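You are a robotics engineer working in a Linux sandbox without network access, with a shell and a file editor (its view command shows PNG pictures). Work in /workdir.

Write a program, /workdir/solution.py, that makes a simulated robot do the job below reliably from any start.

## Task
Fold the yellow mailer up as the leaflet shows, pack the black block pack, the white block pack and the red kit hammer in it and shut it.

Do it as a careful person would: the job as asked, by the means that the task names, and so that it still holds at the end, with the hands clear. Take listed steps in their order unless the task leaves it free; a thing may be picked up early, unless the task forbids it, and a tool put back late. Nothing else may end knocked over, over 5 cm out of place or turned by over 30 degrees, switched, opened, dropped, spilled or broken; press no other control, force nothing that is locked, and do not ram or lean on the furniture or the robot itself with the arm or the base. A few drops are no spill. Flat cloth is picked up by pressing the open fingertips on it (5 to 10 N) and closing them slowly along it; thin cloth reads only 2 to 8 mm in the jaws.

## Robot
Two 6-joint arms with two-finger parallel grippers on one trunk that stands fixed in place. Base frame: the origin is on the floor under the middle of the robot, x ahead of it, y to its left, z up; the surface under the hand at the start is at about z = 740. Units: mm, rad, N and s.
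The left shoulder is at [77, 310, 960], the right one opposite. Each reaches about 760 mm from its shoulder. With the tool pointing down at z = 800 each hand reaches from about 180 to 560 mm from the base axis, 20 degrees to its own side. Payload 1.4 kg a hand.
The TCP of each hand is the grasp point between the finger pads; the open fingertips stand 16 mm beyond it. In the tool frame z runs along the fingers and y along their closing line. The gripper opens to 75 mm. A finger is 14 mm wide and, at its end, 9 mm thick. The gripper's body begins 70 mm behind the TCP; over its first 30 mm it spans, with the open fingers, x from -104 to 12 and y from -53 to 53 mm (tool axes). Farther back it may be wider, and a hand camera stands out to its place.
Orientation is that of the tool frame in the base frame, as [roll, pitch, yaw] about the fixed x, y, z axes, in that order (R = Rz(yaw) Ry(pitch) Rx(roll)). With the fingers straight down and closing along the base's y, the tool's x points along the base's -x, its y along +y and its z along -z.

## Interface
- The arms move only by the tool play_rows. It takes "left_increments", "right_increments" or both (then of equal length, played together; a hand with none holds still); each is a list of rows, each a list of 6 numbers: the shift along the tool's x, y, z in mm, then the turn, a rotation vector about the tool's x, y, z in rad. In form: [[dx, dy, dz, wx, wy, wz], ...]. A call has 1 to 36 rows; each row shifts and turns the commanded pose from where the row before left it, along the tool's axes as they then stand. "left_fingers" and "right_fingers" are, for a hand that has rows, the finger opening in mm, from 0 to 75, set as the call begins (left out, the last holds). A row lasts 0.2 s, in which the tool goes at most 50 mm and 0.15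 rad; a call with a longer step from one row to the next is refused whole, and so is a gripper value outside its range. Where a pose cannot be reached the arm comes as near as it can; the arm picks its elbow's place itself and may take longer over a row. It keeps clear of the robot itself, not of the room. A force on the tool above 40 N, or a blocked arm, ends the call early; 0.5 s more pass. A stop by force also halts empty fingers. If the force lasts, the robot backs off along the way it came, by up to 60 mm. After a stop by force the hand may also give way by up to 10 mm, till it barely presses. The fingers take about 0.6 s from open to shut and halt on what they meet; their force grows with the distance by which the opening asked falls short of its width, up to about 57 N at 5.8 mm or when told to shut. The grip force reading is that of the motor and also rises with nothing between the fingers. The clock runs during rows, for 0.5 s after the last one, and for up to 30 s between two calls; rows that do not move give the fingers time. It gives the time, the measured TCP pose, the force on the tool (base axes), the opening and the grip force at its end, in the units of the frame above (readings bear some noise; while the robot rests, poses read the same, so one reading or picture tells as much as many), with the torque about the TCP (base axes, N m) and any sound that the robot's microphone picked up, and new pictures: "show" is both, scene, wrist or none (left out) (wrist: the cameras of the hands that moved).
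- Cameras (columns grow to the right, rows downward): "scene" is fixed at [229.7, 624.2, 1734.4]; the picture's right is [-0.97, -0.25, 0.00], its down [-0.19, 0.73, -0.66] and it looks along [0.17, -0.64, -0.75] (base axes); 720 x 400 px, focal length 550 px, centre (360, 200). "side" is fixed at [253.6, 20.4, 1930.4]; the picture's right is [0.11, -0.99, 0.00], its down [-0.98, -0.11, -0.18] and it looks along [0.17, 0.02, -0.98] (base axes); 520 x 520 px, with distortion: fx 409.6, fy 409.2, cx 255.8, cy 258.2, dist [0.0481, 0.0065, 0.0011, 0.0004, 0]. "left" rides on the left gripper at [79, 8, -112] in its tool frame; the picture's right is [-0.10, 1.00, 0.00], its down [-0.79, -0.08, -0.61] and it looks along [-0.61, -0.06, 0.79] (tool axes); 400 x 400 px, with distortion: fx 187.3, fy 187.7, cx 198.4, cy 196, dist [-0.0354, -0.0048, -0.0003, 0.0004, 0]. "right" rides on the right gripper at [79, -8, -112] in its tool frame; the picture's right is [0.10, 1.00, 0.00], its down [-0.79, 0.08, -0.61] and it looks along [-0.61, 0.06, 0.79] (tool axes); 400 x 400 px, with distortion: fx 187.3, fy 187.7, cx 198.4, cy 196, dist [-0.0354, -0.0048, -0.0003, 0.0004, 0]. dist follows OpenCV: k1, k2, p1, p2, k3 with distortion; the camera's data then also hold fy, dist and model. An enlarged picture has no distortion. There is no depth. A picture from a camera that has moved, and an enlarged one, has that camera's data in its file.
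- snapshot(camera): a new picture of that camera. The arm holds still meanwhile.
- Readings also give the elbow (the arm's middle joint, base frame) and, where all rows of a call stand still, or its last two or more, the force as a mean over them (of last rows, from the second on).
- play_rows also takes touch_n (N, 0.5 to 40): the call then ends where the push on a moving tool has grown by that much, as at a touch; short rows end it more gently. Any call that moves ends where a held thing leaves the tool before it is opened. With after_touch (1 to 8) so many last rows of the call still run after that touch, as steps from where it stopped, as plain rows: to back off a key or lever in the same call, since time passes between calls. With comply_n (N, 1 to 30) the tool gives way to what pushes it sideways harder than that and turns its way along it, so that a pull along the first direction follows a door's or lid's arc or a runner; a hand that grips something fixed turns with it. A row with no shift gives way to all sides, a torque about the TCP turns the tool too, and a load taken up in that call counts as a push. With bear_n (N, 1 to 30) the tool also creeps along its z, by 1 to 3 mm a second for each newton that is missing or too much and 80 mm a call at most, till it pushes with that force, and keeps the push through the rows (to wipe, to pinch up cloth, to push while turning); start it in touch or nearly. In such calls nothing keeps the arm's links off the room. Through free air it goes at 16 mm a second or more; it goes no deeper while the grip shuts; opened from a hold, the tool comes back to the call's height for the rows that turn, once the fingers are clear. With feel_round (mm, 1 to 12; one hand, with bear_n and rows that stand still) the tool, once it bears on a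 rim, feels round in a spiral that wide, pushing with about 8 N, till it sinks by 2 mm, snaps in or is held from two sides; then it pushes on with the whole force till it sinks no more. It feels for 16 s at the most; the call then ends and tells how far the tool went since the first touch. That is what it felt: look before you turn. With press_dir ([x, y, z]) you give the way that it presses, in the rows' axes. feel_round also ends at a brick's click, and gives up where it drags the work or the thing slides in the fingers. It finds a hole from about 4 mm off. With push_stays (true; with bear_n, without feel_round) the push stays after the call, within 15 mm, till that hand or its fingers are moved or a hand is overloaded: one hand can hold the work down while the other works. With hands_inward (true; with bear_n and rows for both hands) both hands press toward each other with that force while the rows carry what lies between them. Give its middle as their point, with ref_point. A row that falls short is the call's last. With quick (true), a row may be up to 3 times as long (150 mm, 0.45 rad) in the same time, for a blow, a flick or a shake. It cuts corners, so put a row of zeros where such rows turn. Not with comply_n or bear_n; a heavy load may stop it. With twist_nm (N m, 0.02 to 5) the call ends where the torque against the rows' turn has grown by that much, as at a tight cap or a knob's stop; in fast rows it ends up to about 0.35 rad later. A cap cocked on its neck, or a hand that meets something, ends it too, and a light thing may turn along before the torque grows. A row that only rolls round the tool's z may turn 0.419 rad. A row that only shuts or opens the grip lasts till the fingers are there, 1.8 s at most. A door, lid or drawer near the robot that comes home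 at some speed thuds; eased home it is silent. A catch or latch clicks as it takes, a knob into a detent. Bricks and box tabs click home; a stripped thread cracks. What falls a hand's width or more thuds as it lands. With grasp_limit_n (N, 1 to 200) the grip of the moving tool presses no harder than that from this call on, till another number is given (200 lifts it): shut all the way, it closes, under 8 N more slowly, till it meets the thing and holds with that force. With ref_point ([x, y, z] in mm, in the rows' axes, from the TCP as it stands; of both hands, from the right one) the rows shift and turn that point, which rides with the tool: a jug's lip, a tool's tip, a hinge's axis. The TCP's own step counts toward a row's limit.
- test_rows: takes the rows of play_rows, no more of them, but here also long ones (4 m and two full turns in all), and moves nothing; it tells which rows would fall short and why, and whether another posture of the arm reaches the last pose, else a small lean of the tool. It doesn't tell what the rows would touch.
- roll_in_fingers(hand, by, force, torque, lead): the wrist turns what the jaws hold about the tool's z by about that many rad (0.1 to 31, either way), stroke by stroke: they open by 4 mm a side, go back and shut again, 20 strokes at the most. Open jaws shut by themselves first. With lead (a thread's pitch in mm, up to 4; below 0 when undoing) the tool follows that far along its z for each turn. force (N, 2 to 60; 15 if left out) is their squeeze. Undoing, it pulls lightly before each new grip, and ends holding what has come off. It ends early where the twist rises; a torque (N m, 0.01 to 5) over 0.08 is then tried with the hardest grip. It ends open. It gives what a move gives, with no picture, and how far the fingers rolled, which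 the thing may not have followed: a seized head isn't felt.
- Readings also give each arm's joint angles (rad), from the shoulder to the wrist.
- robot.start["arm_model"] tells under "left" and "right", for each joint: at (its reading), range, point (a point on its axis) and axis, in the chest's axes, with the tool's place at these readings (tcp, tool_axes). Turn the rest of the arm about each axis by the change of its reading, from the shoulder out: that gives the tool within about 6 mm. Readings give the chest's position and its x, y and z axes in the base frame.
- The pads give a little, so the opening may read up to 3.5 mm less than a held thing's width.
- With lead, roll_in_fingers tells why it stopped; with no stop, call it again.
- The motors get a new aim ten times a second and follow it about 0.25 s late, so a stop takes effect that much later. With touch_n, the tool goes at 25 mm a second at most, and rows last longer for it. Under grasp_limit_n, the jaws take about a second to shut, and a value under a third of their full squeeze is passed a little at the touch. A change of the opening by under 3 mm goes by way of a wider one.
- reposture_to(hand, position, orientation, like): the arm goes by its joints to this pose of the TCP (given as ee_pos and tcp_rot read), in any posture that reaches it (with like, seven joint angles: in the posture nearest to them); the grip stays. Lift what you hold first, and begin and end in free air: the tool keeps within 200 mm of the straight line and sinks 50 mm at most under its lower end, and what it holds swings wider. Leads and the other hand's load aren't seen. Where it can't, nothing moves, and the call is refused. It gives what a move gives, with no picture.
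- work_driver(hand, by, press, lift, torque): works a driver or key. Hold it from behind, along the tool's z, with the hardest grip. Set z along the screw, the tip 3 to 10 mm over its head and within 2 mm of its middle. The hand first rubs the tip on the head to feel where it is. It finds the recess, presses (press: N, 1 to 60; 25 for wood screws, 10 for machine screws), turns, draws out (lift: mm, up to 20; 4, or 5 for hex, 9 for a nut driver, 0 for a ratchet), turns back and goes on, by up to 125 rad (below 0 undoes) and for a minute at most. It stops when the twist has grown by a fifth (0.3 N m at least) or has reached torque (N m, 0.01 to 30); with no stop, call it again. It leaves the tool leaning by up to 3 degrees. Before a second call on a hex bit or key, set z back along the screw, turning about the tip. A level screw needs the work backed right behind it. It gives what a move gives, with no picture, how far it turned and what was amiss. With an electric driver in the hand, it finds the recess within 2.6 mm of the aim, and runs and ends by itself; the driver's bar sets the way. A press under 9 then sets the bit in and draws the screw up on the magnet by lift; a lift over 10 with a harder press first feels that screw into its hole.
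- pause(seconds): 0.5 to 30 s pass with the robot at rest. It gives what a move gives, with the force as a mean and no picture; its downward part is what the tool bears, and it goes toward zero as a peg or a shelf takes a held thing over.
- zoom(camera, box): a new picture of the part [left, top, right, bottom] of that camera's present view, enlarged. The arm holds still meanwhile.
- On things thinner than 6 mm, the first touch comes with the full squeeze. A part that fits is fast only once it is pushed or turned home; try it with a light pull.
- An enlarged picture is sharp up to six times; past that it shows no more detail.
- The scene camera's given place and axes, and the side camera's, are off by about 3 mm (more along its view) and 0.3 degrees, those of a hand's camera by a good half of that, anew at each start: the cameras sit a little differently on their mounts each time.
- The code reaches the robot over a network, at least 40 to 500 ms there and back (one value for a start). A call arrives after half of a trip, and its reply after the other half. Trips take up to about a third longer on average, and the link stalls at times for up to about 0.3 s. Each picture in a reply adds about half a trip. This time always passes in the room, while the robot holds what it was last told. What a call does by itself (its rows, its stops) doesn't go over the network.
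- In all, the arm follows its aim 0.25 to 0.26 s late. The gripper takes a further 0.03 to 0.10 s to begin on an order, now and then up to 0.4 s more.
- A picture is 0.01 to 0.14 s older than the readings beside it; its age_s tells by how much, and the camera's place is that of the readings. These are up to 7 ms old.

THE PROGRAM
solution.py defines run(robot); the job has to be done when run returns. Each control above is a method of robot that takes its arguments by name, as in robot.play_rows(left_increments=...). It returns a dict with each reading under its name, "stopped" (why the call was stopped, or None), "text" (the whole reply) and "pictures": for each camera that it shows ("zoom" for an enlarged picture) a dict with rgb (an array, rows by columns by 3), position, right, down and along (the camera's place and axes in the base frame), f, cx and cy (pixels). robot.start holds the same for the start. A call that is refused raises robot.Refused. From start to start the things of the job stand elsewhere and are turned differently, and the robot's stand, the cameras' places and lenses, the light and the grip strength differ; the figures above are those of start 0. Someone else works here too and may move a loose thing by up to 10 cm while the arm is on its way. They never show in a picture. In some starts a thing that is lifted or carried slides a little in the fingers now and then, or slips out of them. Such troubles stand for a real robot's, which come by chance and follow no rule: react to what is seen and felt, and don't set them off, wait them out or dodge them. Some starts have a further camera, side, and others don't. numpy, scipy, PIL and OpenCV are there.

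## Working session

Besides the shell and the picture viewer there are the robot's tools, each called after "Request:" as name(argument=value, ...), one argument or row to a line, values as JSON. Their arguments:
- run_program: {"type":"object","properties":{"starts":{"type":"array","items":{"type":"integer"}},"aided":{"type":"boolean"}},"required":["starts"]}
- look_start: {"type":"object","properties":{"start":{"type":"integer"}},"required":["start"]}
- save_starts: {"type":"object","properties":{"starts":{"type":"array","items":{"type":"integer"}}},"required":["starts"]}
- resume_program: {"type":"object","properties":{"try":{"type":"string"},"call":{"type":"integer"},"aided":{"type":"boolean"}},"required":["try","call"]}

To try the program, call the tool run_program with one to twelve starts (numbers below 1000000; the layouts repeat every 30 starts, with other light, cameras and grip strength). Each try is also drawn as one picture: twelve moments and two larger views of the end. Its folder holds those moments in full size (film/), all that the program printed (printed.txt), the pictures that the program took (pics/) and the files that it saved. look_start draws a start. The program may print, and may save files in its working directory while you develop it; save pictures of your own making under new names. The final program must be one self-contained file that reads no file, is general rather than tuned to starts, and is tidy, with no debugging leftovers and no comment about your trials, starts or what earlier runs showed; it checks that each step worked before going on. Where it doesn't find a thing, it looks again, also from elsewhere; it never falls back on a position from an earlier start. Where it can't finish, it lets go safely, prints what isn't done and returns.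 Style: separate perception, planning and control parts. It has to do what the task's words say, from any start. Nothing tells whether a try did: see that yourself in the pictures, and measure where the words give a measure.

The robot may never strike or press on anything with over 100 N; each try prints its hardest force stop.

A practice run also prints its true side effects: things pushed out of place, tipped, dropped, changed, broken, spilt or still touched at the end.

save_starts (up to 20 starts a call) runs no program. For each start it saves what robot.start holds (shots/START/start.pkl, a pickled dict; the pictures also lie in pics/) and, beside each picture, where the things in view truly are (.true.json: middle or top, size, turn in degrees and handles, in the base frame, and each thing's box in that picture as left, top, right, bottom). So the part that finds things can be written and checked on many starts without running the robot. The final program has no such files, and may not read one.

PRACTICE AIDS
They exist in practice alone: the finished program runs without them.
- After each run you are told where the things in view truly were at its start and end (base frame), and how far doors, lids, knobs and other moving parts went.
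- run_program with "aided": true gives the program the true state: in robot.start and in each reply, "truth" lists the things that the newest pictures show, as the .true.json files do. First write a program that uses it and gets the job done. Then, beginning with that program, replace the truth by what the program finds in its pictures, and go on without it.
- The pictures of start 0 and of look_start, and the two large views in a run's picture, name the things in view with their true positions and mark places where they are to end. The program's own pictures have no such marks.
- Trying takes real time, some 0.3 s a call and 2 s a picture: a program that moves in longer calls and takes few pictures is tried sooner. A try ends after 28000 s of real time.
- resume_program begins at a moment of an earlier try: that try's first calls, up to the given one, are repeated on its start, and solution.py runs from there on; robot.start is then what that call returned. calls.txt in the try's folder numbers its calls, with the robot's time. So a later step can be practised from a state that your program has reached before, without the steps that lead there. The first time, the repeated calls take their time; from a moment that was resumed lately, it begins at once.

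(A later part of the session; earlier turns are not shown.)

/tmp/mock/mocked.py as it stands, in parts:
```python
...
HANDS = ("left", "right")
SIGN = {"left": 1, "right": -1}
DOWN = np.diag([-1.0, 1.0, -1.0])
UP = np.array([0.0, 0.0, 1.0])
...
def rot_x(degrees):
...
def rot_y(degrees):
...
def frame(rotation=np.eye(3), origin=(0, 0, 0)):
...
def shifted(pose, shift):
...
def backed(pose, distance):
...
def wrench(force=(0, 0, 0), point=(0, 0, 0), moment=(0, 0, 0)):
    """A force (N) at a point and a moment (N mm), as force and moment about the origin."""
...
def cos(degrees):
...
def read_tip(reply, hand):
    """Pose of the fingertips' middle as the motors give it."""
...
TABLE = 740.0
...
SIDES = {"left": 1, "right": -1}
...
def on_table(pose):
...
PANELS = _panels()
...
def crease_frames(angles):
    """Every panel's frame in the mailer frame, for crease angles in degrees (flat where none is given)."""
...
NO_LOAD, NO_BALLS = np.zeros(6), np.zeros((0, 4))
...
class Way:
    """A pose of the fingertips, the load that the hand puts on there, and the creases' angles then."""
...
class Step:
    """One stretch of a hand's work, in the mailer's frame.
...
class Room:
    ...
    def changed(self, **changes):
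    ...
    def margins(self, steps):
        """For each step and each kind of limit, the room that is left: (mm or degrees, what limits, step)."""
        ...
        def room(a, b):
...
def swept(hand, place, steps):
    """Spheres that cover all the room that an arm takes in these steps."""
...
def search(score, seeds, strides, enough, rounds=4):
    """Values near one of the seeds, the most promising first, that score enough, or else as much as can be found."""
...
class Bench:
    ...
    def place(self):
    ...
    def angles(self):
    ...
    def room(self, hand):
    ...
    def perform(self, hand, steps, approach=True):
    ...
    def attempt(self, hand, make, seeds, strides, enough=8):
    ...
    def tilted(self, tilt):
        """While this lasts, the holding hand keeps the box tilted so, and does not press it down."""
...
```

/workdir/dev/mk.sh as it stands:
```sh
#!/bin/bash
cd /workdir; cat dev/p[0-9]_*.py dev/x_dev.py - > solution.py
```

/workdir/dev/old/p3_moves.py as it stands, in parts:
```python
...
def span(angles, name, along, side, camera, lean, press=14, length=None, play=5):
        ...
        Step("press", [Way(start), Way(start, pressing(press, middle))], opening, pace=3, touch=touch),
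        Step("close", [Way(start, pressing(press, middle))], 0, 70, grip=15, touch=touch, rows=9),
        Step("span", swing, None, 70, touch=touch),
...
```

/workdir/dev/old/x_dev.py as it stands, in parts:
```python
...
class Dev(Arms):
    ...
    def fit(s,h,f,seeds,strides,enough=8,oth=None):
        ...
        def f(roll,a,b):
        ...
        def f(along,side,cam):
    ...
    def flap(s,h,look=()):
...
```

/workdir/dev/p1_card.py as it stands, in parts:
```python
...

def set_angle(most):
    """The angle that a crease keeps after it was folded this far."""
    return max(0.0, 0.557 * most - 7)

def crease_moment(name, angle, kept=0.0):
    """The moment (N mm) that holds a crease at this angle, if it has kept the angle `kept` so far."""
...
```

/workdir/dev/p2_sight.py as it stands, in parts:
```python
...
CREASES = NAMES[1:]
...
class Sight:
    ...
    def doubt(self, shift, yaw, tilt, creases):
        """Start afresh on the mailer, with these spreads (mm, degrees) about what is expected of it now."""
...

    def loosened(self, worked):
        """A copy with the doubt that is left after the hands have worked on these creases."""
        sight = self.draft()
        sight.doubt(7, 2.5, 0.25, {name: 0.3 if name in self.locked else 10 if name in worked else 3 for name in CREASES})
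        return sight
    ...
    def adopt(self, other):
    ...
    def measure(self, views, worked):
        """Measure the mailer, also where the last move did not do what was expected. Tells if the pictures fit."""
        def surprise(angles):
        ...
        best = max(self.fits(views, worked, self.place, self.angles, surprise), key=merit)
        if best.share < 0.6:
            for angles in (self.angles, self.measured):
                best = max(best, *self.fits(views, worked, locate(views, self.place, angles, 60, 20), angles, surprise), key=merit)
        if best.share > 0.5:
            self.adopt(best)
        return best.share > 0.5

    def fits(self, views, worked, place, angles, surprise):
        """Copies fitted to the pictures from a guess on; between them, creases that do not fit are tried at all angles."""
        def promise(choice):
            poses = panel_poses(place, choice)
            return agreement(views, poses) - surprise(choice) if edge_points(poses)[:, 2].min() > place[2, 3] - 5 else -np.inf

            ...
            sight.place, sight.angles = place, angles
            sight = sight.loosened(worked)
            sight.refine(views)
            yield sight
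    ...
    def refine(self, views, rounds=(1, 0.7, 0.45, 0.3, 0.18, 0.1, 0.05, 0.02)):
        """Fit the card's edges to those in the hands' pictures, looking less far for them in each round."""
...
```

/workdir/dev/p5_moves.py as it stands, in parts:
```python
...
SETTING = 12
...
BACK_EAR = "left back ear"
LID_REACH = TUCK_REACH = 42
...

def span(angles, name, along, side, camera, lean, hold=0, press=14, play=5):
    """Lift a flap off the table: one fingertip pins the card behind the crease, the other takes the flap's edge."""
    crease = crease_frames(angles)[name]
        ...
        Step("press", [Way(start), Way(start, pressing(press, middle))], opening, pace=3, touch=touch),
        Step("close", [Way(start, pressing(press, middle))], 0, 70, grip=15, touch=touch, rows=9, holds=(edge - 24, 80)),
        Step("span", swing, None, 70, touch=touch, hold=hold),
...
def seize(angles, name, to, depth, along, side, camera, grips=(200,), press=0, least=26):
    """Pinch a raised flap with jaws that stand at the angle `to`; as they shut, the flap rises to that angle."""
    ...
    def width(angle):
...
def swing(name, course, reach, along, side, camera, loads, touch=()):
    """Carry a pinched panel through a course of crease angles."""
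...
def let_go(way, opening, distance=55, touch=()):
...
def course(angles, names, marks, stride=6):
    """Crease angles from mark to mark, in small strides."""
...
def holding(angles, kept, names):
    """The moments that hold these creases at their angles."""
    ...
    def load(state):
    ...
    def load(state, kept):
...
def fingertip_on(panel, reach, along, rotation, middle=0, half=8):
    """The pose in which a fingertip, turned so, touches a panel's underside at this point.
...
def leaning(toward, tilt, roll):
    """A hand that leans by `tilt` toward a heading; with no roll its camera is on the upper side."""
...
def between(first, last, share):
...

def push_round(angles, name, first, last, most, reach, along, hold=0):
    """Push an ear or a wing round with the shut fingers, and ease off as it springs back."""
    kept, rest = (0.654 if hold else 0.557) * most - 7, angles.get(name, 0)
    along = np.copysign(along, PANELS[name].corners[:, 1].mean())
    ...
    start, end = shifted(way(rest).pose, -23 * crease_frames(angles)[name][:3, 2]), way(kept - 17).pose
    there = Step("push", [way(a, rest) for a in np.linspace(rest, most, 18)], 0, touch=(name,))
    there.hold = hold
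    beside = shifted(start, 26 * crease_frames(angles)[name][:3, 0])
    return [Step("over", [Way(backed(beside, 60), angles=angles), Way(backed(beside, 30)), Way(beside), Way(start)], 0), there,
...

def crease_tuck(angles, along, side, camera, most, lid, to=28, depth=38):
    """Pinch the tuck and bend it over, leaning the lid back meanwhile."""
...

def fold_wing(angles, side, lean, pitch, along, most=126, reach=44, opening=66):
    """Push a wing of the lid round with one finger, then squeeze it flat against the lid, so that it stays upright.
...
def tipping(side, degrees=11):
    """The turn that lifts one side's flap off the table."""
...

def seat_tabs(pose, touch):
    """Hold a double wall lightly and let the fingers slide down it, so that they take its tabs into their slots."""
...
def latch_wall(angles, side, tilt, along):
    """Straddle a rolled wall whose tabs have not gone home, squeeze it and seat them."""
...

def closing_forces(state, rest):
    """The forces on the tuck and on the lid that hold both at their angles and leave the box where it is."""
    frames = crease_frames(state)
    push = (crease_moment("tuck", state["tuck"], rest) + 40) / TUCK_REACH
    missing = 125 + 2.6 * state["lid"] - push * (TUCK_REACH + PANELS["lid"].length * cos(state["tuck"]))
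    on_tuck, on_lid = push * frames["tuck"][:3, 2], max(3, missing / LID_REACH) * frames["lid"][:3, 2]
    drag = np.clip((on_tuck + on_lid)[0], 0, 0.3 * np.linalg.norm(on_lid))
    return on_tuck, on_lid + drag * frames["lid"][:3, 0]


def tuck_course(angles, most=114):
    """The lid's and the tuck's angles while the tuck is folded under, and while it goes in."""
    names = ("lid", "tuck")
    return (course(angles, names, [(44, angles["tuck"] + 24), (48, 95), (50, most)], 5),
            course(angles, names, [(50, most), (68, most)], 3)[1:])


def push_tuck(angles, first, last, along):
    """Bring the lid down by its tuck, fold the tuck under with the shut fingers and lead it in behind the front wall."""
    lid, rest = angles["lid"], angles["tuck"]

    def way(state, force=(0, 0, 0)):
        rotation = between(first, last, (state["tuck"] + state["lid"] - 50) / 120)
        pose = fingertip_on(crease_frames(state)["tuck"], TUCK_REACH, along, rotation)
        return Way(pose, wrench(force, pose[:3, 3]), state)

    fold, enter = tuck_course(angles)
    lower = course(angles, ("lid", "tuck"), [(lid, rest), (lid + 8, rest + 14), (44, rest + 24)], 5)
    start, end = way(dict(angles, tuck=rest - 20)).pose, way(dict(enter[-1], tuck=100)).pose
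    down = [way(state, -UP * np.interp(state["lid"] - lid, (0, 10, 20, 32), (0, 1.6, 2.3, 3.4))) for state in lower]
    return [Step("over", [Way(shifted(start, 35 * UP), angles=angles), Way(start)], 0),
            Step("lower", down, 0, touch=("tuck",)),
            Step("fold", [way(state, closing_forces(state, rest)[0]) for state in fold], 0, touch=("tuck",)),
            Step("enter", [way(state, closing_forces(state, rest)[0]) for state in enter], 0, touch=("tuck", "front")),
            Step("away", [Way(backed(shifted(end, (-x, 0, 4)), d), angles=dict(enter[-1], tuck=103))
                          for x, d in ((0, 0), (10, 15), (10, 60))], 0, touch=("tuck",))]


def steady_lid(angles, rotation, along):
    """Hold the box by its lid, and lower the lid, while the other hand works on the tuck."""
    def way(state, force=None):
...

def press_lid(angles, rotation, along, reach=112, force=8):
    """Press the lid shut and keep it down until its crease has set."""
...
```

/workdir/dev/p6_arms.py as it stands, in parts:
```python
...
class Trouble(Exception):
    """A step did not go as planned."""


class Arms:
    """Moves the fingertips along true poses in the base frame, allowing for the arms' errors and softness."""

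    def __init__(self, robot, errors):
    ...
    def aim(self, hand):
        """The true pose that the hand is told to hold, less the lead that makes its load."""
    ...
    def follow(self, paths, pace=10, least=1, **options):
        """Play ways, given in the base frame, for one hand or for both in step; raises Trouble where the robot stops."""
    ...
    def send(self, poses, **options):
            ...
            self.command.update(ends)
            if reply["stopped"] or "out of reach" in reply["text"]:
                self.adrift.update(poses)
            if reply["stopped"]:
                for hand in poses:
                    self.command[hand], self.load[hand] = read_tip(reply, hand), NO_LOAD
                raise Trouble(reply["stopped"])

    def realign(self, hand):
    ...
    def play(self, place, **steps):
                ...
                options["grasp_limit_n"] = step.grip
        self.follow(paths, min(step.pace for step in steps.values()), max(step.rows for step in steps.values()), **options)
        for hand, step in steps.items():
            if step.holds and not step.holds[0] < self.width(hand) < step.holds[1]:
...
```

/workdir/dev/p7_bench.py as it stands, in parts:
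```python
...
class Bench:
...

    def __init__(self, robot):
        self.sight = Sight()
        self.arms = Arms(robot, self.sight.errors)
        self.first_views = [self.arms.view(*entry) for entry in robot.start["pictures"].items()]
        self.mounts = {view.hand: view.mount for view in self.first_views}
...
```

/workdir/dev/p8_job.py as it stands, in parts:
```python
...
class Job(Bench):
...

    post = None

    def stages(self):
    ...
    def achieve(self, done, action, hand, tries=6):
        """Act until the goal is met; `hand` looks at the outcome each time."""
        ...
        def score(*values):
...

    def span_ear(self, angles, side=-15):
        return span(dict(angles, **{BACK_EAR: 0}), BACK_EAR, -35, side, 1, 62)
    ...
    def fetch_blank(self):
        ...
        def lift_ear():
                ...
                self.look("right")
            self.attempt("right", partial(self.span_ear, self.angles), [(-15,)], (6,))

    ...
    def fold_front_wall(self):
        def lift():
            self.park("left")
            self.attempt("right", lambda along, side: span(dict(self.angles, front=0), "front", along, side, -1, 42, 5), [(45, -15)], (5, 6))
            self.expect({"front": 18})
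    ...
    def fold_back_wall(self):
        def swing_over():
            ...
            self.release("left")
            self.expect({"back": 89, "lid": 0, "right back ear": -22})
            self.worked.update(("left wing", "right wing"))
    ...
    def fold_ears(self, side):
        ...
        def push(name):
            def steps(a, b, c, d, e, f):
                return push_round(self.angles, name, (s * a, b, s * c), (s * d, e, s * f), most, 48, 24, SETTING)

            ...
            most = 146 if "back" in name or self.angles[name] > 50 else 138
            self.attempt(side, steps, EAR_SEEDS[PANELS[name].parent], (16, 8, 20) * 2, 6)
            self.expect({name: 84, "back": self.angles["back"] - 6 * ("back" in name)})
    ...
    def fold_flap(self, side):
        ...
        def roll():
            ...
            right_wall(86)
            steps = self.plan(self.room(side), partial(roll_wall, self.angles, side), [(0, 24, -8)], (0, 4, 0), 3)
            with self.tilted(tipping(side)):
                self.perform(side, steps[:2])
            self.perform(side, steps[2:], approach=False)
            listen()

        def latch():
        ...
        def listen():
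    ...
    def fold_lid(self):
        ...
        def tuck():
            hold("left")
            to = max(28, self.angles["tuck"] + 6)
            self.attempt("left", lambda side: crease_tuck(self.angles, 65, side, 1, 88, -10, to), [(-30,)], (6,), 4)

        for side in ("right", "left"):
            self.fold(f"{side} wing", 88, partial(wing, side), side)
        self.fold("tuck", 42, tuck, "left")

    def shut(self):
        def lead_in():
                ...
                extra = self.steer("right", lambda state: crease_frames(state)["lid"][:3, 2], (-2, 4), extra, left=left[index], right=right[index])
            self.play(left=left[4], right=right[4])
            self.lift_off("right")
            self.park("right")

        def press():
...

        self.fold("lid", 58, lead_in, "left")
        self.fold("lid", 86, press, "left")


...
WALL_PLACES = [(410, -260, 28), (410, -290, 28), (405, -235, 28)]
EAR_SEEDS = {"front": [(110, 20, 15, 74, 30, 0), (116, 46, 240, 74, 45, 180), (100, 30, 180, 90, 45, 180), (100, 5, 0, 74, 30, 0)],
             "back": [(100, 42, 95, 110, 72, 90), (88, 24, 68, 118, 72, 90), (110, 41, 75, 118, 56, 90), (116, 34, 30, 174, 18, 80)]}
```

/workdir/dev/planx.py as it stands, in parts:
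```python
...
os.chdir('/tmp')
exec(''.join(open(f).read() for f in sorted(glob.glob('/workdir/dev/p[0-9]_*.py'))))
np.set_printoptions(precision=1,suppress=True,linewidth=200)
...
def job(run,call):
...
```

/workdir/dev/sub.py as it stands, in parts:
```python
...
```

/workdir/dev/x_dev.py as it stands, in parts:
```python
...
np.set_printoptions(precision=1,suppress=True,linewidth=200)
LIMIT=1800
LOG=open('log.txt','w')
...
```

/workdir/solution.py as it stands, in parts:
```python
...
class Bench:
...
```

```bash
cd /workdir/dev; cp -r /workdir/dev /workdir/dev_091; python3 - <<'E'
import sys; sys.path.insert(0,'/workdir/dev')
from sub import *
# A: stops
sub('p6_arms.py','''    """A step did not go as planned."""
''','''    """A step did not go as planned."""


class Slipped(Trouble):
    """The robot stopped because something went out from between the fingers."""
''')
sub('p6_arms.py','''            if reply["stopped"] or "out of reach" in reply["text"]:
                self.adrift.update(poses)
            if reply["stopped"]:
                for hand in poses:
                    self.command[hand], self.load[hand] = read_tip(reply, hand), NO_LOAD
                raise Trouble(reply["stopped"])
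''','''            if "out of reach" in reply["text"]:
                self.adrift.update(poses)
            if reply["stopped"]:
                self.adrift.update(HANDS)
                for hand in HANDS:
                    self.command[hand], self.load[hand] = read_tip(reply, hand), NO_LOAD
                raise (Slipped if "left the tool" in reply["stopped"] else Trouble)(reply["stopped"])
''')
sub('p6_arms.py','''        self.follow(paths, min(step.pace for step in steps.values()), max(step.rows for step in steps.values()), **options)
''','''        timing = min(step.pace for step in steps.values()), max(step.rows for step in steps.values())
        ends = {hand: paths[hand][-1:] if hand in paths else [Way(self.aim(hand), self.load[hand])] for hand in HANDS}
        try:
            self.follow(paths, *timing, **options)
        except Slipped:
            if any(step.holds for step in steps.values()):
                raise
            self.follow(ends, *timing, **options)
''')
# G: tipped box
sub('p2_sight.py','''    def loosened(self, worked):''','''    def loosened(self, worked, tilt=0.25):''')
sub('p2_sight.py','''sight.doubt(7, 2.5, 0.25, {''','''sight.doubt(7, 2.5, tilt, {''')
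sub('p2_sight.py','''        """Measure the mailer, also where the last move did not do what was expected. Tells if the pictures fit."""''',
'''        """Measure the mailer, also where it has tipped or the last move did not do what was expected. Tells if the pictures fit."""''')
sub('p2_sight.py','''        if best.share < 0.6:
            for angles in''','''        if best.share < 0.68:
            best = max(best, *self.fits(views, worked, self.place, self.angles, surprise, tilt=4), key=merit)
        if best.share < 0.6:
            for angles in''')
sub('p2_sight.py','''            self.adopt(best)
        return best.share > 0.5

    def fits(self, views, worked, place, angles, surprise):''','''            self.adopt(best)
            self.place = on_table(self.place)
        return best.share > 0.5

    def fits(self, views, worked, place, angles, surprise, tilt=0.25):''')
sub('p2_sight.py','''.min() > place[2, 3] - 5 else''','''.min() > TABLE - 5 else''')
sub('p2_sight.py','''            sight = sight.loosened(worked)
            sight.refine(views)''','''            sight = sight.loosened(worked, tilt)
            sight.refine(views)''')
# D: ears
sub('p8_job.py','''EAR_SEEDS[PANELS[name].parent], (16, 8, 20) * 2, 6)''','''*EAR_PUSHES[PANELS[name].parent], 6)''')
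s=open('p8_job.py').read(); i=s.index('EAR_SEEDS = ')
open('p8_job.py','w').write(s[:i]+'''EAR_PUSHES = {
    "front": ([(110, 20, 15, 74, 30, 0), (116, 46, 240, 74, 45, 180), (100, 30, 180, 90, 45, 180), (100, 5, 0, 74, 30, 0)], (16, 8, 20) * 2),
    "back": ([(108, 58, 110, 118, 68, 90), (106, 36, 92, 118, 66, 88), (88, 24, 68, 118, 70, 90)], (16, 8, 20, 4, 3, 4)),
}
''')
# C: span
sub('p5_moves.py','''def span(angles, name, along, side, camera, lean, hold=0, press=14, play=5):
    """Lift a flap off the table: one fingertip pins the card behind the crease, the other takes the flap's edge."""''',
'''def span(angles, name, along, side, camera, lean, hold=0, press=14, play=4):
    """Lift a flap off the table: one fingertip pins the card behind the crease, the other takes the flap's edge."""''')
sub('p5_moves.py''',''', grip=15, touch=touch, rows=9, holds=(edge - 24, 80)),''',''', grip=15, touch=touch, rows=9),''')
sub('p8_job.py','''    def span_ear(self, angles, side=-15):''','''    def lift_flap(self, name, make, seeds, strides):
        """Span a flap. The opening tells if the fingers stand too far in or out, and the next try makes up for it."""
        steps = self.plan(self.room("right"), make, seeds, strides)
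        self.sight.place = self.place @ frame(origin=self.trim[name] * crease_frames({})[name][:3, 0])
        self.perform("right", steps[:3])
        short = PANELS[name].length - 7 - self.arms.width("right")
        self.trim[name] += 3 if short > 18 else -0.6 * short
        if short > 18:
            raise Trouble(f"the fingers have missed the edge of the {name}")
        self.perform("right", steps[3:], approach=False)

    def span_ear(self, angles, side=-15):''')
sub('p8_job.py','''self.attempt("right", partial(self.span_ear, self.angles), [(-15,)], (6,))''','''self.lift_flap(BACK_EAR, partial(self.span_ear, self.angles), [(-15,)], (6,))''')
sub('p8_job.py','''self.attempt("right", lambda along, side: span(dict(self.angles, front=0)''','''self.lift_flap("front", lambda along, side: span(dict(self.angles, front=0)''')
sub('p8_job.py','''    post = None
''','''    def __init__(self, robot):
        super().__init__(robot)
        self.post, self.trim = None, dict.fromkeys(CREASES, 0.0)
''')
# B: second roll
sub('p5_moves.py','''def seat_tabs(pose, touch):''','''def roll_again(angles, side, tilt, along):
    """Raise the wall of a flap that is curled already with the outer finger, and bring the rest down with the inner one."""
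    s = SIDES[side]
    names = [f"{side} {part}" for part in ("outer", "top", "inner")]
    rest, curl = angles[names[0]], np.array([angles[name] for name in names[1:]])

    def way(outer, share, reach, lean, opening, push, press):
        state = dict(angles, **dict(zip(names, (outer, *(curl + share * ((90, 75) - curl))))))
        wall = crease_frames(state)[names[0]]
        rotation = rot_x(-s * (lean + 90 - outer)) @ rot_y(-tilt) @ DOWN
        pose = fingertip_on(wall, reach, -s * along, rotation, s * (opening / 2 + 4), 4)
        return Way(pose, wrench(push * wall[:3, 2] - press * UP, pose[:3, 3]), state)

    marks = [(rest - 9, 0, 58, 26, 62, 0, 0), (rest, 0, 58, 26, 62, 1, 0), (90, 0, 56, 26, 62, 4, 0),
             (90, 0.45, 34, 15, 58, 4, 3), (90, 0.8, 24, 4, 46, 3, 3), (90, 1, 26, 0, 27, 1.5, 1)]
    latch = latch_wall(angles, side, tilt, along)[2:]
    start = way(*marks[0]).pose
    return [Step("over", [Way(backed(start, d), angles=angles) for d in (60, 25, 0)], 62, touch=latch[0].touch),
            *(Step("roll", [way(*row) for row in np.linspace(a, b, 6)[1:]], b[4], pace=7, touch=latch[0].touch, slack=20)
              for a, b in zip(marks, marks[1:])), *latch]


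def seat_tabs(pose, touch):''')
sub('p8_job.py','''            steps = self.plan(self.room(side), partial(roll_wall, self.angles, side), [(0, 24, -8)], (0, 4, 0), 3)
            with self.tilted(tipping(side)):
                self.perform(side, steps[:2])
            self.perform(side, steps[2:], approach=False)
            listen()
''','''            if self.angles[flap[0]] > 32 and self.angles[flap[1]] + self.angles[flap[2]] > 35:
                self.attempt(side, lambda tilt: roll_again(self.angles, side, tilt, -8), [(24,)], (4,), 3)
            else:
                steps = self.plan(self.room(side), partial(roll_wall, self.angles, side), [(0, 24, -8)], (0, 4, 0), 3)
                with self.tilted(tipping(side)):
                    self.perform(side, steps[:2])
                self.perform(side, steps[2:], approach=False)
            listen()
''')
E
cat > /tmp/a.py <<'E'
exec(open('/workdir/dev/planx.py').read())
for run,call in (('091_start5',292),('091_start5',332),('091_start17',304),('091_start9',277)):
    J=job(run,call); room=J.room('left')
    mk=lambda t: roll_again(J.angles,'left',t,-8)
    v,b=search(lambda *v: room.score(mk(*v)),[(24,)],(4,),3)
    print(run,[round(J.angles['left '+n]) for n in ('outer','top','inner')],v,brief(room.margins(mk(*v)),4))
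    if call==292:
        for st in mk(*v)[:7]: print(st.name,st.width,np.round(st.ways[-1].pose[:3,3]),brief(room.margins([st]),2))
J=job('091_start10',[int(f.split('/s')[-1][:-4]) for f in glob.glob('/workdir/runs/091_start10/s[0-9]*.pkl') if 295<int(f.split('/s')[-1][:-4])<312][0]); print(J.holder,J.place[:2,3]); room=J.room('right')
for o,t,i in ((50,56,31),(46,22,68)):
    A=dict(J.angles,**{'right outer':o,'right top':t,'right inner':i}); mk=lambda t: roll_again(A,'right',t,-8)
    v,b=search(lambda *v: room.score(mk(*v)),[(24,)],(4,),3); print(v,brief(room.margins(mk(*v)),4))
E
python3 /tmp/a.py
```

```text
091_start5 [50, 48, 38] (np.float64(26.0),) 5 left inner@ease | 5 left inner@seat | 5 left inner@squeeze | 5 left outer@roll
over 62 [ -8. 146.  69.] 8 clutter@over | 16 reach@over
roll 62 [ -8. 135.  74.] 11 left outer@roll | 20 clutter@roll
roll 62 [-8. 83. 73.] 11 left outer@roll | 24 the arm's softness@roll
roll 58 [-8. 82. 44.] 10 left outer@roll | 25 the arm's softness@roll
roll 46 [-8. 87. 27.] 6 left outer@roll | 17 reach@roll
roll 27 [-8. 96. 27.] 5 left outer@roll | 11 reach@roll
squeeze 8 [ -8. 105.  27.] -14 left inner@squeeze | 18 reach@squeeze
091_start5 [47, 50, 36] (24,) 0 clutter@over | 4 reach@roll | 5 left inner@ease | 5 left inner@seat
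091_start17 [46, 44, 43] (np.float64(26.0),) 5 left front ear@roll | 5 left inner@ease | 5 left inner@seat | 5 left inner@squeeze
091_start9 [52, 29, 61] (np.float64(30.5),) 3 left top@ease | 3 left top@seat | 5 left inner@grip | 5 left inner@squeezeTraceback (most recent call last):
  File "/tmp/a.py", line 9, in <module>
    J=job('091_start10',[int(f.split('/s')[-1][:-4]) for f in glob.glob('/workdir/runs/091_start10/s[0-9]*.pkl') if 295<int(f.split('/s')[-1][:-4])<312][0]); print(J.holder,J.place[:2,3]); room=J.room('right')
                        ~~~~~~~~~~~~~~~~~~~~~~~~~~~~~~~~~~~~~~~~~~~~~~~~~~~~~~~~~~~~~~~~~~~~~~~~~~~~~~~~~~~~~~~~~~~~~~~~~~~~~~~~~~~~~~~~~~~~~~~~~~~~~~~~^^^
IndexError: list index out of range
```

```bash
cd /workdir/dev; python3 - <<'E'
import sys; sys.path.insert(0,'/workdir/dev')
from sub import *
between('p5_moves.py','def crease_tuck(','def fold_wing(','''def crease_tuck(angles, along, side, camera, most=122, lid=-32, depth=38):
    """Pinch the tuck and bend it over, leaning the lid back meanwhile; then bend the lid upright again."""
    reach, to, kept = PANELS["tuck"].length - depth, max(28, angles["tuck"] + 6), set_angle(most, held=True)
    over = course(angles, ("tuck", "lid"), [(to, angles["lid"]), (most, lid)])
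    back = course(angles, ("tuck", "lid"), [(most, lid), (kept + 10, -10), (kept, 14), (kept, 2)], 10)[1:]

    def load(state, rest):
        frames = crease_frames(state)
        moments = {name: crease_moment(name, state[name], rest.get(name, 0)) for name in ("lid", "tuck")}
        push = (moments["lid"] - moments["tuck"]) / PANELS["lid"].length
        return holding(state, rest, ("tuck",)) + wrench(push * frames["lid"][:3, 2], frames["tuck"][:3, 3])

    there, home = (swing("tuck", part, reach, along, side, camera, [load(state, rest) for state in part], ("lid",))
                   for part, rest in ((over, {}), (back, {"tuck": kept, "lid": -6})))
    there.hold = SETTING
    return (seize(angles, "tuck", to, depth, along, side, camera, least=60) + [there, home]
            + let_go(home.ways[-1], 40, depth + 15, ("tuck",)))


''')
sub('p1_card.py','''def set_angle(most):
    """The angle that a crease keeps after it was folded this far."""
    return max(0.0, 0.557 * most - 7)''','''def set_angle(most, held=False):
    """The angle that a crease keeps after it was folded this far; it keeps more if it was held there for a while."""
    return max(0.0, (0.654 if held else 0.557) * most - 7)''')
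sub('p5_moves.py','''kept, rest = (0.654 if hold else 0.557) * most - 7, angles.get(name, 0)''','''kept, rest = set_angle(most, held=True), angles[name]''')
sub('p5_moves.py','''def push_round(angles, name, first, last, most, reach, along, hold=0):
    """Push an ear or a wing round''','''def push_round(angles, name, first, last, most, reach=48, along=24):
    """Push an ear round''')
sub('p5_moves.py','''    there = Step("push", [way(a, rest) for a in np.linspace(rest, most, 18)], 0, touch=(name,))
    there.hold = hold
''','''    there = Step("push", [way(a, rest) for a in np.linspace(rest, most, 18)], 0, touch=(name,), hold=SETTING)
''')
sub('p8_job.py',''', most, 48, 24, SETTING)''',''', most)''')
between('p5_moves.py','def closing_forces(','def press_lid(','''def closing_forces(state, rest):
    """The forces on the tuck and on the lid that bend both from their rest to these angles and leave the box where it is."""
    frames = crease_frames(state)
    push = (crease_moment("tuck", state["tuck"], rest["tuck"]) + 40) / TUCK_REACH
    spring = min(125 + 2.6 * state["lid"], 110 + 5.4 * (state["lid"] - rest["lid"]))
    missing = spring - push * (TUCK_REACH + PANELS["lid"].length * cos(state["tuck"]))
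    on_tuck, on_lid = push * frames["tuck"][:3, 2], max(3, missing / LID_REACH) * frames["lid"][:3, 2]
    drag = np.clip((on_tuck + on_lid)[0], 0, 0.3 * np.linalg.norm(on_lid))
    return on_tuck, on_lid + drag * frames["lid"][:3, 0]


def tuck_course(angles, most=116):
    """The lid's and the tuck's angles while the lid is lowered, while the tuck is folded under, and while it goes in."""
    names, lid, tuck = ("lid", "tuck"), angles["lid"], angles["tuck"]
    low = max(42, lid + 3)
    ready, under = (low, min(tuck + 17, 100)), (max(50, low), most)
    return (course(angles, names, [(lid, tuck), (0.8 * lid + 0.2 * low, tuck + 10), ready], 5),
            course(angles, names, [ready, under], 4), course(angles, names, [under, (68, most)], 3)[1:])


def push_tuck(angles, first, last, along):
    """Bring the lid down by its tuck, fold the tuck under with the shut fingers and lead it in behind the front wall."""
    def way(state, force=(0, 0, 0)):
        rotation = between(first, last, (state["tuck"] + state["lid"] - 50) / 120)
        pose = fingertip_on(crease_frames(state)["tuck"], TUCK_REACH, along, rotation)
        return Way(pose, wrench(force, pose[:3, 3]), state)

    def lowering(state):
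        force = np.interp(state["lid"] - angles["lid"], (0, 10, 20, 32), (0, 1.6, 2.3, 3.2))
        return -force * rot_y(min(0, 118 - state["lid"] - state["tuck"])) @ UP

    lower, fold, enter = tuck_course(angles)
    start, end = way(dict(angles, tuck=angles["tuck"] - 20)).pose, way(dict(enter[-1], tuck=100)).pose
    return [Step("over", [Way(shifted(start, 35 * UP), angles=angles), Way(start)], 0),
            Step("lower", [way(state, lowering(state)) for state in lower], 0, touch=("tuck",)),
            Step("fold", [way(state, closing_forces(state, angles)[0]) for state in fold], 0, touch=("tuck",)),
            Step("enter", [way(state, closing_forces(state, angles)[0]) for state in enter], 0, touch=("tuck", "front")),
            Step("away", [Way(backed(shifted(end, (-x, 0, 4)), d), angles=dict(enter[-1], tuck=103))
                          for x, d in ((0, 0), (10, 15), (10, 60))], 0, touch=("tuck",))]


def steady_lid(angles, rotation, along):
    """Hold the box by its lid, and lower the lid, while the other hand works on the tuck."""
    def way(state, force=None):
        pose = fingertip_on(crease_frames(state)["lid"], LID_REACH, along, rotation)
        return Way(pose, wrench(closing_forces(state, angles)[1] if force is None else force, pose[:3, 3]), state)

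    _, fold, enter = tuck_course(angles)
    start = way(fold[0], (0, 0, 0))
    normal = crease_frames(fold[0])["lid"][:3, 2]
    return [Step("over", [Way(shifted(start.pose, -d * normal), angles=fold[0]) for d in (50, 10)], 0, touch=("lid",)),
            Step("press", [start, way(fold[0], (-0.7, 0, -2.5))], 0, pace=3, touch=("lid",)),
            Step("fold", [way(state) for state in fold], 0, touch=("lid",)),
            Step("enter", [way(state) for state in enter], 0, touch=("lid",)),
            Step("stay", [way(enter[-1], (-1.5, 0, -9))] * 3, 0, touch=("lid",)),
            Step("sink", [way(dict(angles, lid=84, tuck=95), (-1, 0, -10.5))], 0, pace=4, touch=("lid",))]


''')
sub('p8_job.py','''            self.play(left=left[4], right=right[4])
''','''            self.play(left=left[4], right=right[4])
            self.play(right=right[5])
''')
sub('p8_job.py','''            to = max(28, self.angles["tuck"] + 6)
            self.attempt("left", lambda side: crease_tuck(self.angles, 65, side, 1, 88, -10, to), [(-30,)], (6,), 4)

        for side in ("right", "left"):
            self.fold(f"{side} wing", 88, partial(wing, side), side)
        self.fold("tuck", 42, tuck, "left")
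''','''            self.attempt("left", lambda side: crease_tuck(self.angles, 70, side, 1), [(-32,)], (6,), 4)

        self.fold("right wing", 88, partial(wing, "right"), "right")
        self.fold("tuck", 60, tuck, "left")
        self.fold("left wing", 88, partial(wing, "left"), "left")
''')
E
cat > /tmp/a.py <<'E'
exec(open('/workdir/dev/planx.py').read())
print(rot_y(-16)@UP)
J=job('091_start14',457); room=J.room('left')
for T in (0,45):
    A=dict(J.angles,tuck=T); mk=lambda s: crease_tuck(A,70,s,1)
    v,b=search(lambda *v: room.score(mk(*v)),[(-32,)],(6,),4); print(v,brief(room.margins(mk(*v)),3))
J=job('091_start14',491)
for L,T in ((0,73),(-6,66),(42,78),(54,76)):
    angles=dict(J.angles,back=90.5,lid=L,tuck=T); J.sight.angles=angles
    room=J.room('left').changed(arm=NO_BALLS); mk=lambda *l: push_tuck(angles,l[:3],l[3:],0)
    v,b=search(lambda *v: room.score(mk(*v)),[(104, 43, -110, 160, 30, -80)],(16,8,20)*2,5); left=mk(*v); print(L,T,np.round(v),brief(room.margins(left),3))
    room=J.room('right').changed(arm=swept('left',J.place,left[2:])); mk=lambda *l: steady_lid(angles,leaning(*l),0)
    v,b=search(lambda *v: room.score(mk(*v)),[(-82, 47, -80), (-74, 37, 0)],(16,8,20),6); right=mk(*v); print('  ',np.round(v),brief(room.margins(right),3))
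    if L in(0,54):
        print([np.round(w.load[[0,2]],1).tolist() for w in left[1].ways[::3]])
        for a,b in zip((left[2].ways+left[3].ways)[::3],(right[2].ways+right[3].ways)[::3]): print(round(a.angles['lid']),round(a.angles['tuck']),a.load[[0,2]],b.load[[0,2]])
E
python3 /tmp/a.py
```

```text
[-0.3  0.   1. ]
(-32,) 5 tuck@squeeze | 9 tuck@close | 10 tuck@swing
(-32,) 8 tuck@squeeze | 10 tuck@close | 10 tuck@swing
0 73 [ 104   43 -110  160   30  -80] 9 front@away | 10 tuck@fold | 10 tuck@lower
   [-82  47 -80] 10 lid@sink | 11 lid@enter | 11 lid@stay
[[0.0, 0.0], [0.0, -1.8], [0.0, -2.9], [0.8, -3.1]]
42 90 [ 2.  -2.2] [-2.2 -2. ]
45 101 [ 3.7 -2.4] [-3.4 -2.3]
49 112 [ 5.4 -1.8] [-5.2 -4.7]
56 116 [ 6.1 -0.8] [-5.9 -6.5]
65 116 [6.2 0.2] [-5.9 -7.4]
-6 66 [ 104   43 -110  160   30  -80] 9 front@away | 10 tuck@fold | 10 lid@enter
   [-82  47 -80] 10 lid@sink | 11 lid@enter | 11 lid@stay
42 78 [ 104   43 -110  160   30  -80] 9 front@away | 9 tuck@lower | 10 lid@enter
   [-82  47 -80] 10 lid@sink | 11 lid@enter | 11 lid@stay
54 76 [ 104   43 -110  160   30  -80] 9 front@away | 9 tuck@lower | 10 lid@enter
   [-82  47 -80] 10 lid@sink | 11 lid@enter | 11 lid@stay
[[0.0, 0.0], [0.1, -0.3]]
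57 93 [ 2.6 -1.5] [-2.4 -2. ]
57 104 [ 4.2 -1.4] [-2.4 -2. ]
57 116 [ 5.8 -0.7] [-4.  -3.5]
65 116 [5.8 0.2] [-4.2 -4.8]
```

```bash
cd /workdir/dev; python3 - <<'E'
import sys; sys.path.insert(0,'/workdir/dev')
from sub import *
sub('p8_job.py','''        self.fold("lid", 58, lead_in, "left")
        self.fold("lid", 86, press, "left")
''','''        def tuck_is_in():
            return self.angles["lid"] > 58 and self.angles["lid"] + self.angles["tuck"] > 158

        self.achieve(lambda: self.angles["lid"] >= 86, lambda: press() if tuck_is_in() else lead_in(), "left", tries=9)
''')
E
cat mock.py | head -60; (LAST=12 OMP_NUM_THREADS=1 timeout 500 python3 mock.py 4 > /tmp/m4.txt 2>&1 &) ; LAST=12 OMP_NUM_THREADS=1 timeout 500 python3 mock.py 8 > /tmp/m8.txt 2>&1; sleep 15; tail -n 25 /tmp/m4.txt /tmp/m8.txt | cut -c1-160
```

```text
import sys,os,glob,json,pickle,time
os.makedirs('/tmp/mock',exist_ok=True); os.chdir('/tmp/mock')
src=''.join(open(f).read() for f in sorted(glob.glob('/workdir/dev/p[0-9]_*.py')))+open('/workdir/dev/x_dev.py').read()
open('/tmp/mock/mocked.py','w').write(src); exec(compile(src,'/tmp/mock/mocked.py','exec'))
LOG=sys.stdout
class Fake(DevArms):
    def call(s,control,**k):
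        s.n+=1
        if control=='pause': s.reply['time']+=k['seconds']
        if control=='play_rows':
            s.reply['time']+=.7+.2*max(len(k.get(h+'_increments',())) for h in HANDS)
            for h in HANDS:
                if h+'_fingers' in k: s.reply[h+'_width']=k[h+'_fingers']
                for r in k.get(h+'_increments',()): assert np.linalg.norm(r[:3])<50 and np.linalg.norm(r[3:])<.15,('row',r)
                if reach_margin(h,s.command[h])<2: log('   REACH',h[0],s.n,'%.0f'%reach_margin(h,s.command[h]))
        return dict(s.reply,stopped=None,text='')
    def joints(s,h): return solve_joints(h,s.aim(h))[0]
    def play(s,place,**steps):
        steps={h:copy(st) for h,st in steps.items()}; w={h:st.width for h,st in steps.items()}
        for st in steps.values(): st.holds=None
        super().play(place,**steps)
        for h in w:
            if w[h] is not None: s.reply[h+'_width']=w[h]
        if any(st.name=='seat' for st in steps.values()) : s.heard+='click click'
        if any(st.name=='press' and st.ways[-1].pose[2,3]>70 for st in steps.values()) : s.heard+='click'
    def realign(s,h): pass
    def snapshot(s,c): s.reply['time']+=.5
Arms=Fake
class Mock(Dev):
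    def save(s,n): pass
    def zoom(s,*a): pass
    def survey(s):
        m=s.T['yellow mailer']; s.sight.place=table_place(*m['centre'][:2],m['yaw']+90)
        s.clutter=Clutter(s.first_views,s.place); 
        for h in HANDS: s.arms.glide(h,[PARK[h]])
        s.lying={n:frame(rot_z(s.T[n]['yaw']),(*s.T[n]['centre'][:2],748)) for n in ITEMS}
        def find(item,view,ground,middle,reach):
            n=[k for k,v in ITEMS.items() if v is item][0]
            return (s.lying[n] if reach!=25 else frame(origin=(*middle,ground))),1
        Item.find=find
        log('start',pl(s.place),s.clutter.edge,s.clutter.back)
    def play(s,**steps):
        super().play(**steps)
        for st in steps.values():
            if st.name=='pull':
                d=s.place[:3,:3]@(st.ways[-1].pose-st.ways[0].pose)[:3,3]; p=s.arms.tip('left'); n=min(s.lying,key=lambda n:np.linalg.norm((s.lying[n]-p)[:3,3])); s.lying[n]=shifted(s.lying[n],40*unit(d)); log('PULL',n)
    def look(s,hand,count=2):
        a=s.sight.angles
        if s.arms.heard.count('click'): pass
        if s.real_looks:
            for p in telling_views(s.room(hand),s.mounts[hand],s.arms.aim(hand),s.sight.loosened(s.worked).mailer_variance(),count): s.picture_from(hand,p)
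        if s.real_looks: log(s.arms.n,'look',hand[0],pl(s.place),' '.join('%s=%.0f'%(short(n),a[n]) for n in s.worked)); s.worked=set()
class R: pass
def mock(k,real=True,last=99,cls=Mock):
    r=R(); r.start=pickle.load(open(f'/workdir/shots/{k}/start.pkl','rb')); d=cls(r); d.real_looks=real
    d.T={t['name']:t for f in glob.glob(f'/workdir/shots/{k}/pics/*.true.json') for t in json.load(open(f))['things']}
    d.recover=lambda t,h:(log('TROUBLE',t),1/0); d.work(0,last); return d
if __name__=='__main__':
    for k in sys.argv[1:]: log('#### start',k); mock(int(k),len(sys.argv)<3,int(os.environ.get('LAST',99)))
==> /tmp/m4.txt <==
  place (400,-150,-10.0) slide 54 3 left top@tip | 5 right front ear@squeeze 1.9s
176 look r (400,-150,-10.0) 
198 look r (400,-150,-10.0) rfe=90 ri=96 ro=90 rt=84 rbe=90
== 8 packing the black block pack call 198 t579 cpu49
  place (380,-90,-18.0) slide 32  1.2s
207 look l (380,-90,-18.0) 
220 look l (380,-90,-18.0) 
== 9 packing the white block pack call 221 t640 cpu54
234 look l (380,-90,-18.0) 
== 10 packing the red kit hammer call 235 t683 cpu57
248 look l (380,-90,-18.0) 
== 11 folding the lid's wings and tuck call 249 t723 cpu58
  place (404,-70,-9.0) slide 12 1 tuck@squeeze | 5 right wing@push 1.9s
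260 look r (404,-70,-9.0) 
  plan r [67.  2.] 2 lid@squeeze | 4 reach@over 1.6s
268 look r (404,-70,-9.0) rw=95
  place (400,-90,0.0) slide 16 1 tuck@squeeze | 5 left wing@push 0.7s
282 look l (400,-90,0.0) 
294 look l (400,-90,0.0) T=73 L=2
302 look l (400,-90,0.0) lw=95
== 12 shutting the lid call 302 t865 cpu68
310 look l (395,-95,0.0) 
334 look l (395,-95,0.0) T=95 B=90 L=84
341 look l (395,-95,0.0) 
== end call 341 t968 cpu71

==> /tmp/m8.txt <==
== 1 bringing the blank into reach call 2 t4 cpu0
11 look r (317,-217,10.0) lbe=28
  place (378,-282,31.0) slide -23 -20 the robot@over | -13 the robot@close 18.7s
  place (321,-222,10.0) slide 3 -2 table@swing | -2 table@swing 4.5s
24 look l (321,-222,10.0) lbe=49
  place (382,-290,25.0) slide -17 -17 the robot@over | -4 the robot@close 14.0s
36 look l (382,-290,25.0) B=36
  place (418,-260,32.0) slide -21 -2 reach@close | -2 reach@down 9.2s
46 look l (418,-260,32.0) 
== 2 folding up the front wall call 46 t106 cpu53
57 look r (418,-260,32.0) F=18
  plan r [25. 24.] 2 reach@over | 4 reach@swing 1.1s
69 look l (418,-260,32.0) F=49
81 look l (418,-260,32.0) rfe=-13 F=86 lfe=-13
== 3 folding up the back wall call 81 t206 cpu60
  plan l [22] 3 table@swing | 3 table@swing 0.1s
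104 look l (418,-260,32.0) rbe=-22 L=0 B=89 rw=0 lw=0 lbe=-8
== 4 folding the right ears in call 104 t285 cpu62
  place (416,-243,-13.0) slide -20 2 clutter@over | 5 left front ear@squeeze 5.6s
   REACH l 112 0
115 look r (416,-243,-13.0) 
123 look r (416,-243,-13.0) rfe=84
  plan r [ 90.  16.  58. 124.  58.  94.] -9 clutter@push | -3 right wing@push 10.9s
TROUBLE the right hand has no room for 'push' because of clutter
FAILED ZeroDivisionError('division by zero') 
```

```bash
cd /workdir/dev; sed -i 's/(16, 8, 20, 4, 3, 4)),/(16, 8, 20, 12, 8, 4)),/' p8_job.py; (LAST=7 OMP_NUM_THREADS=1 timeout 500 python3 mock.py 1 > /tmp/m4.txt 2>&1 &) ; LAST=7 OMP_NUM_THREADS=1 timeout 500 python3 mock.py 8 > /tmp/m8.txt 2>&1; sleep 5; for f in /tmp/m4.txt /tmp/m8.txt; do sed -n '/^== 4/,$p' $f | grep -v " look " | cut -c1-160; done; cat > /tmp/a.py <<'E'
exec(open('/workdir/dev/planx.py').read())
import re
for s in (5,9,11,12,14,15):
    run='091_start%d'%s; L=open(f'/workdir/runs/{run}/log.txt').read(); txt=''
    for side,st in (('right',4),('left',5)):
        part=L.split('== %d '%st)[1].split('== %d '%(st+1))[0].split('\n'); call=None; out=None
        for i,l in enumerate(part):
            m=re.match(r'(\d+) t\d+ look',l)
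            if m: call=int(m.group(1))
            if ' push ' in l and side[0]+'be=' in l and out is None: out=call
        J=job(run,out); room=J.room(side); sg=SIGN[side]
        mk=lambda a,b,c,d,e,f: push_round(J.angles,side+' back ear',(sg*a,b,sg*c),(sg*d,e,sg*f),146)
        v,b=search(lambda *v: room.score(mk(*v)),*EAR_PUSHES['back'],6)
        txt+=' %s %s ;'%(np.round(v).astype(int),brief(room.margins(mk(*v)),1))
    print(s,re.sub(r'\s+',' ',txt))
E
python3 /tmp/a.py
```

```text
== 4 folding the right ears in call 82 t249 cpu27
  place (392,-219,-10.0) slide 7  2.8s
   REACH l 90 0
== 5 folding the left ears in call 109 t347 cpu39
  place (396,-239,-10.0) slide 9  2.7s
== 6 rolling the left wall into its slots call 139 t454 cpu47
== 7 rolling the right wall into its slots call 165 t516 cpu49
  place (400,-150,-10.0) slide 23 3 left top@tip | 5 right front ear@squeeze 1.7s
== end call 201 t596 cpu54
== 4 folding the right ears in call 104 t285 cpu57
  place (416,-243,-13.0) slide -20 2 clutter@over | 5 left front ear@squeeze 5.0s
   REACH l 112 0
  plan r [100.  23.  84. 130.  41.  75.] -9 clutter@push | -4 right wing@push 10.1s
TROUBLE the right hand has no room for 'push' because of clutter
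FAILED ZeroDivisionError('division by zero') 
5  [106 35 94 121 64 86] 6 right back ear@push ; [108 54 92 118 68 90] 6 left back ear@push ;
9  [106 36 94 118 66 87] 6 right back ear@push ; [104 66 110 118 68 90] 7 left back ear@push ;
11  [106 35 94 122 65 87] 6 right back ear@push ; [108 58 118 118 68 90] 6 left back ear@push ;
12  [104 36 92 122 65 87] 6 right back ear@push ; [104 64 100 118 68 90] 6 left back ear@push ;
14  [ 90 36 92 124 62 88] 6 right back ear@push ; [106 58 110 118 68 90] 6 left back ear@push ;
15  [104 37 92 122 65 87] 6 right back ear@push ; [104 66 110 118 68 90] 7 left back ear@push ;
```

```bash
cd /workdir/dev; ./mk.sh <<'E'
def run(robot):
    d=Dev(robot); d.verbose=2; d.work(0,12); d.withdraw()
E
sed -i 's/^LIMIT=1800/LIMIT=1900/' x_dev.py ../solution.py; python3 -m pyflakes ../solution.py 2>/dev/null | head
```

```text
(no output)
```

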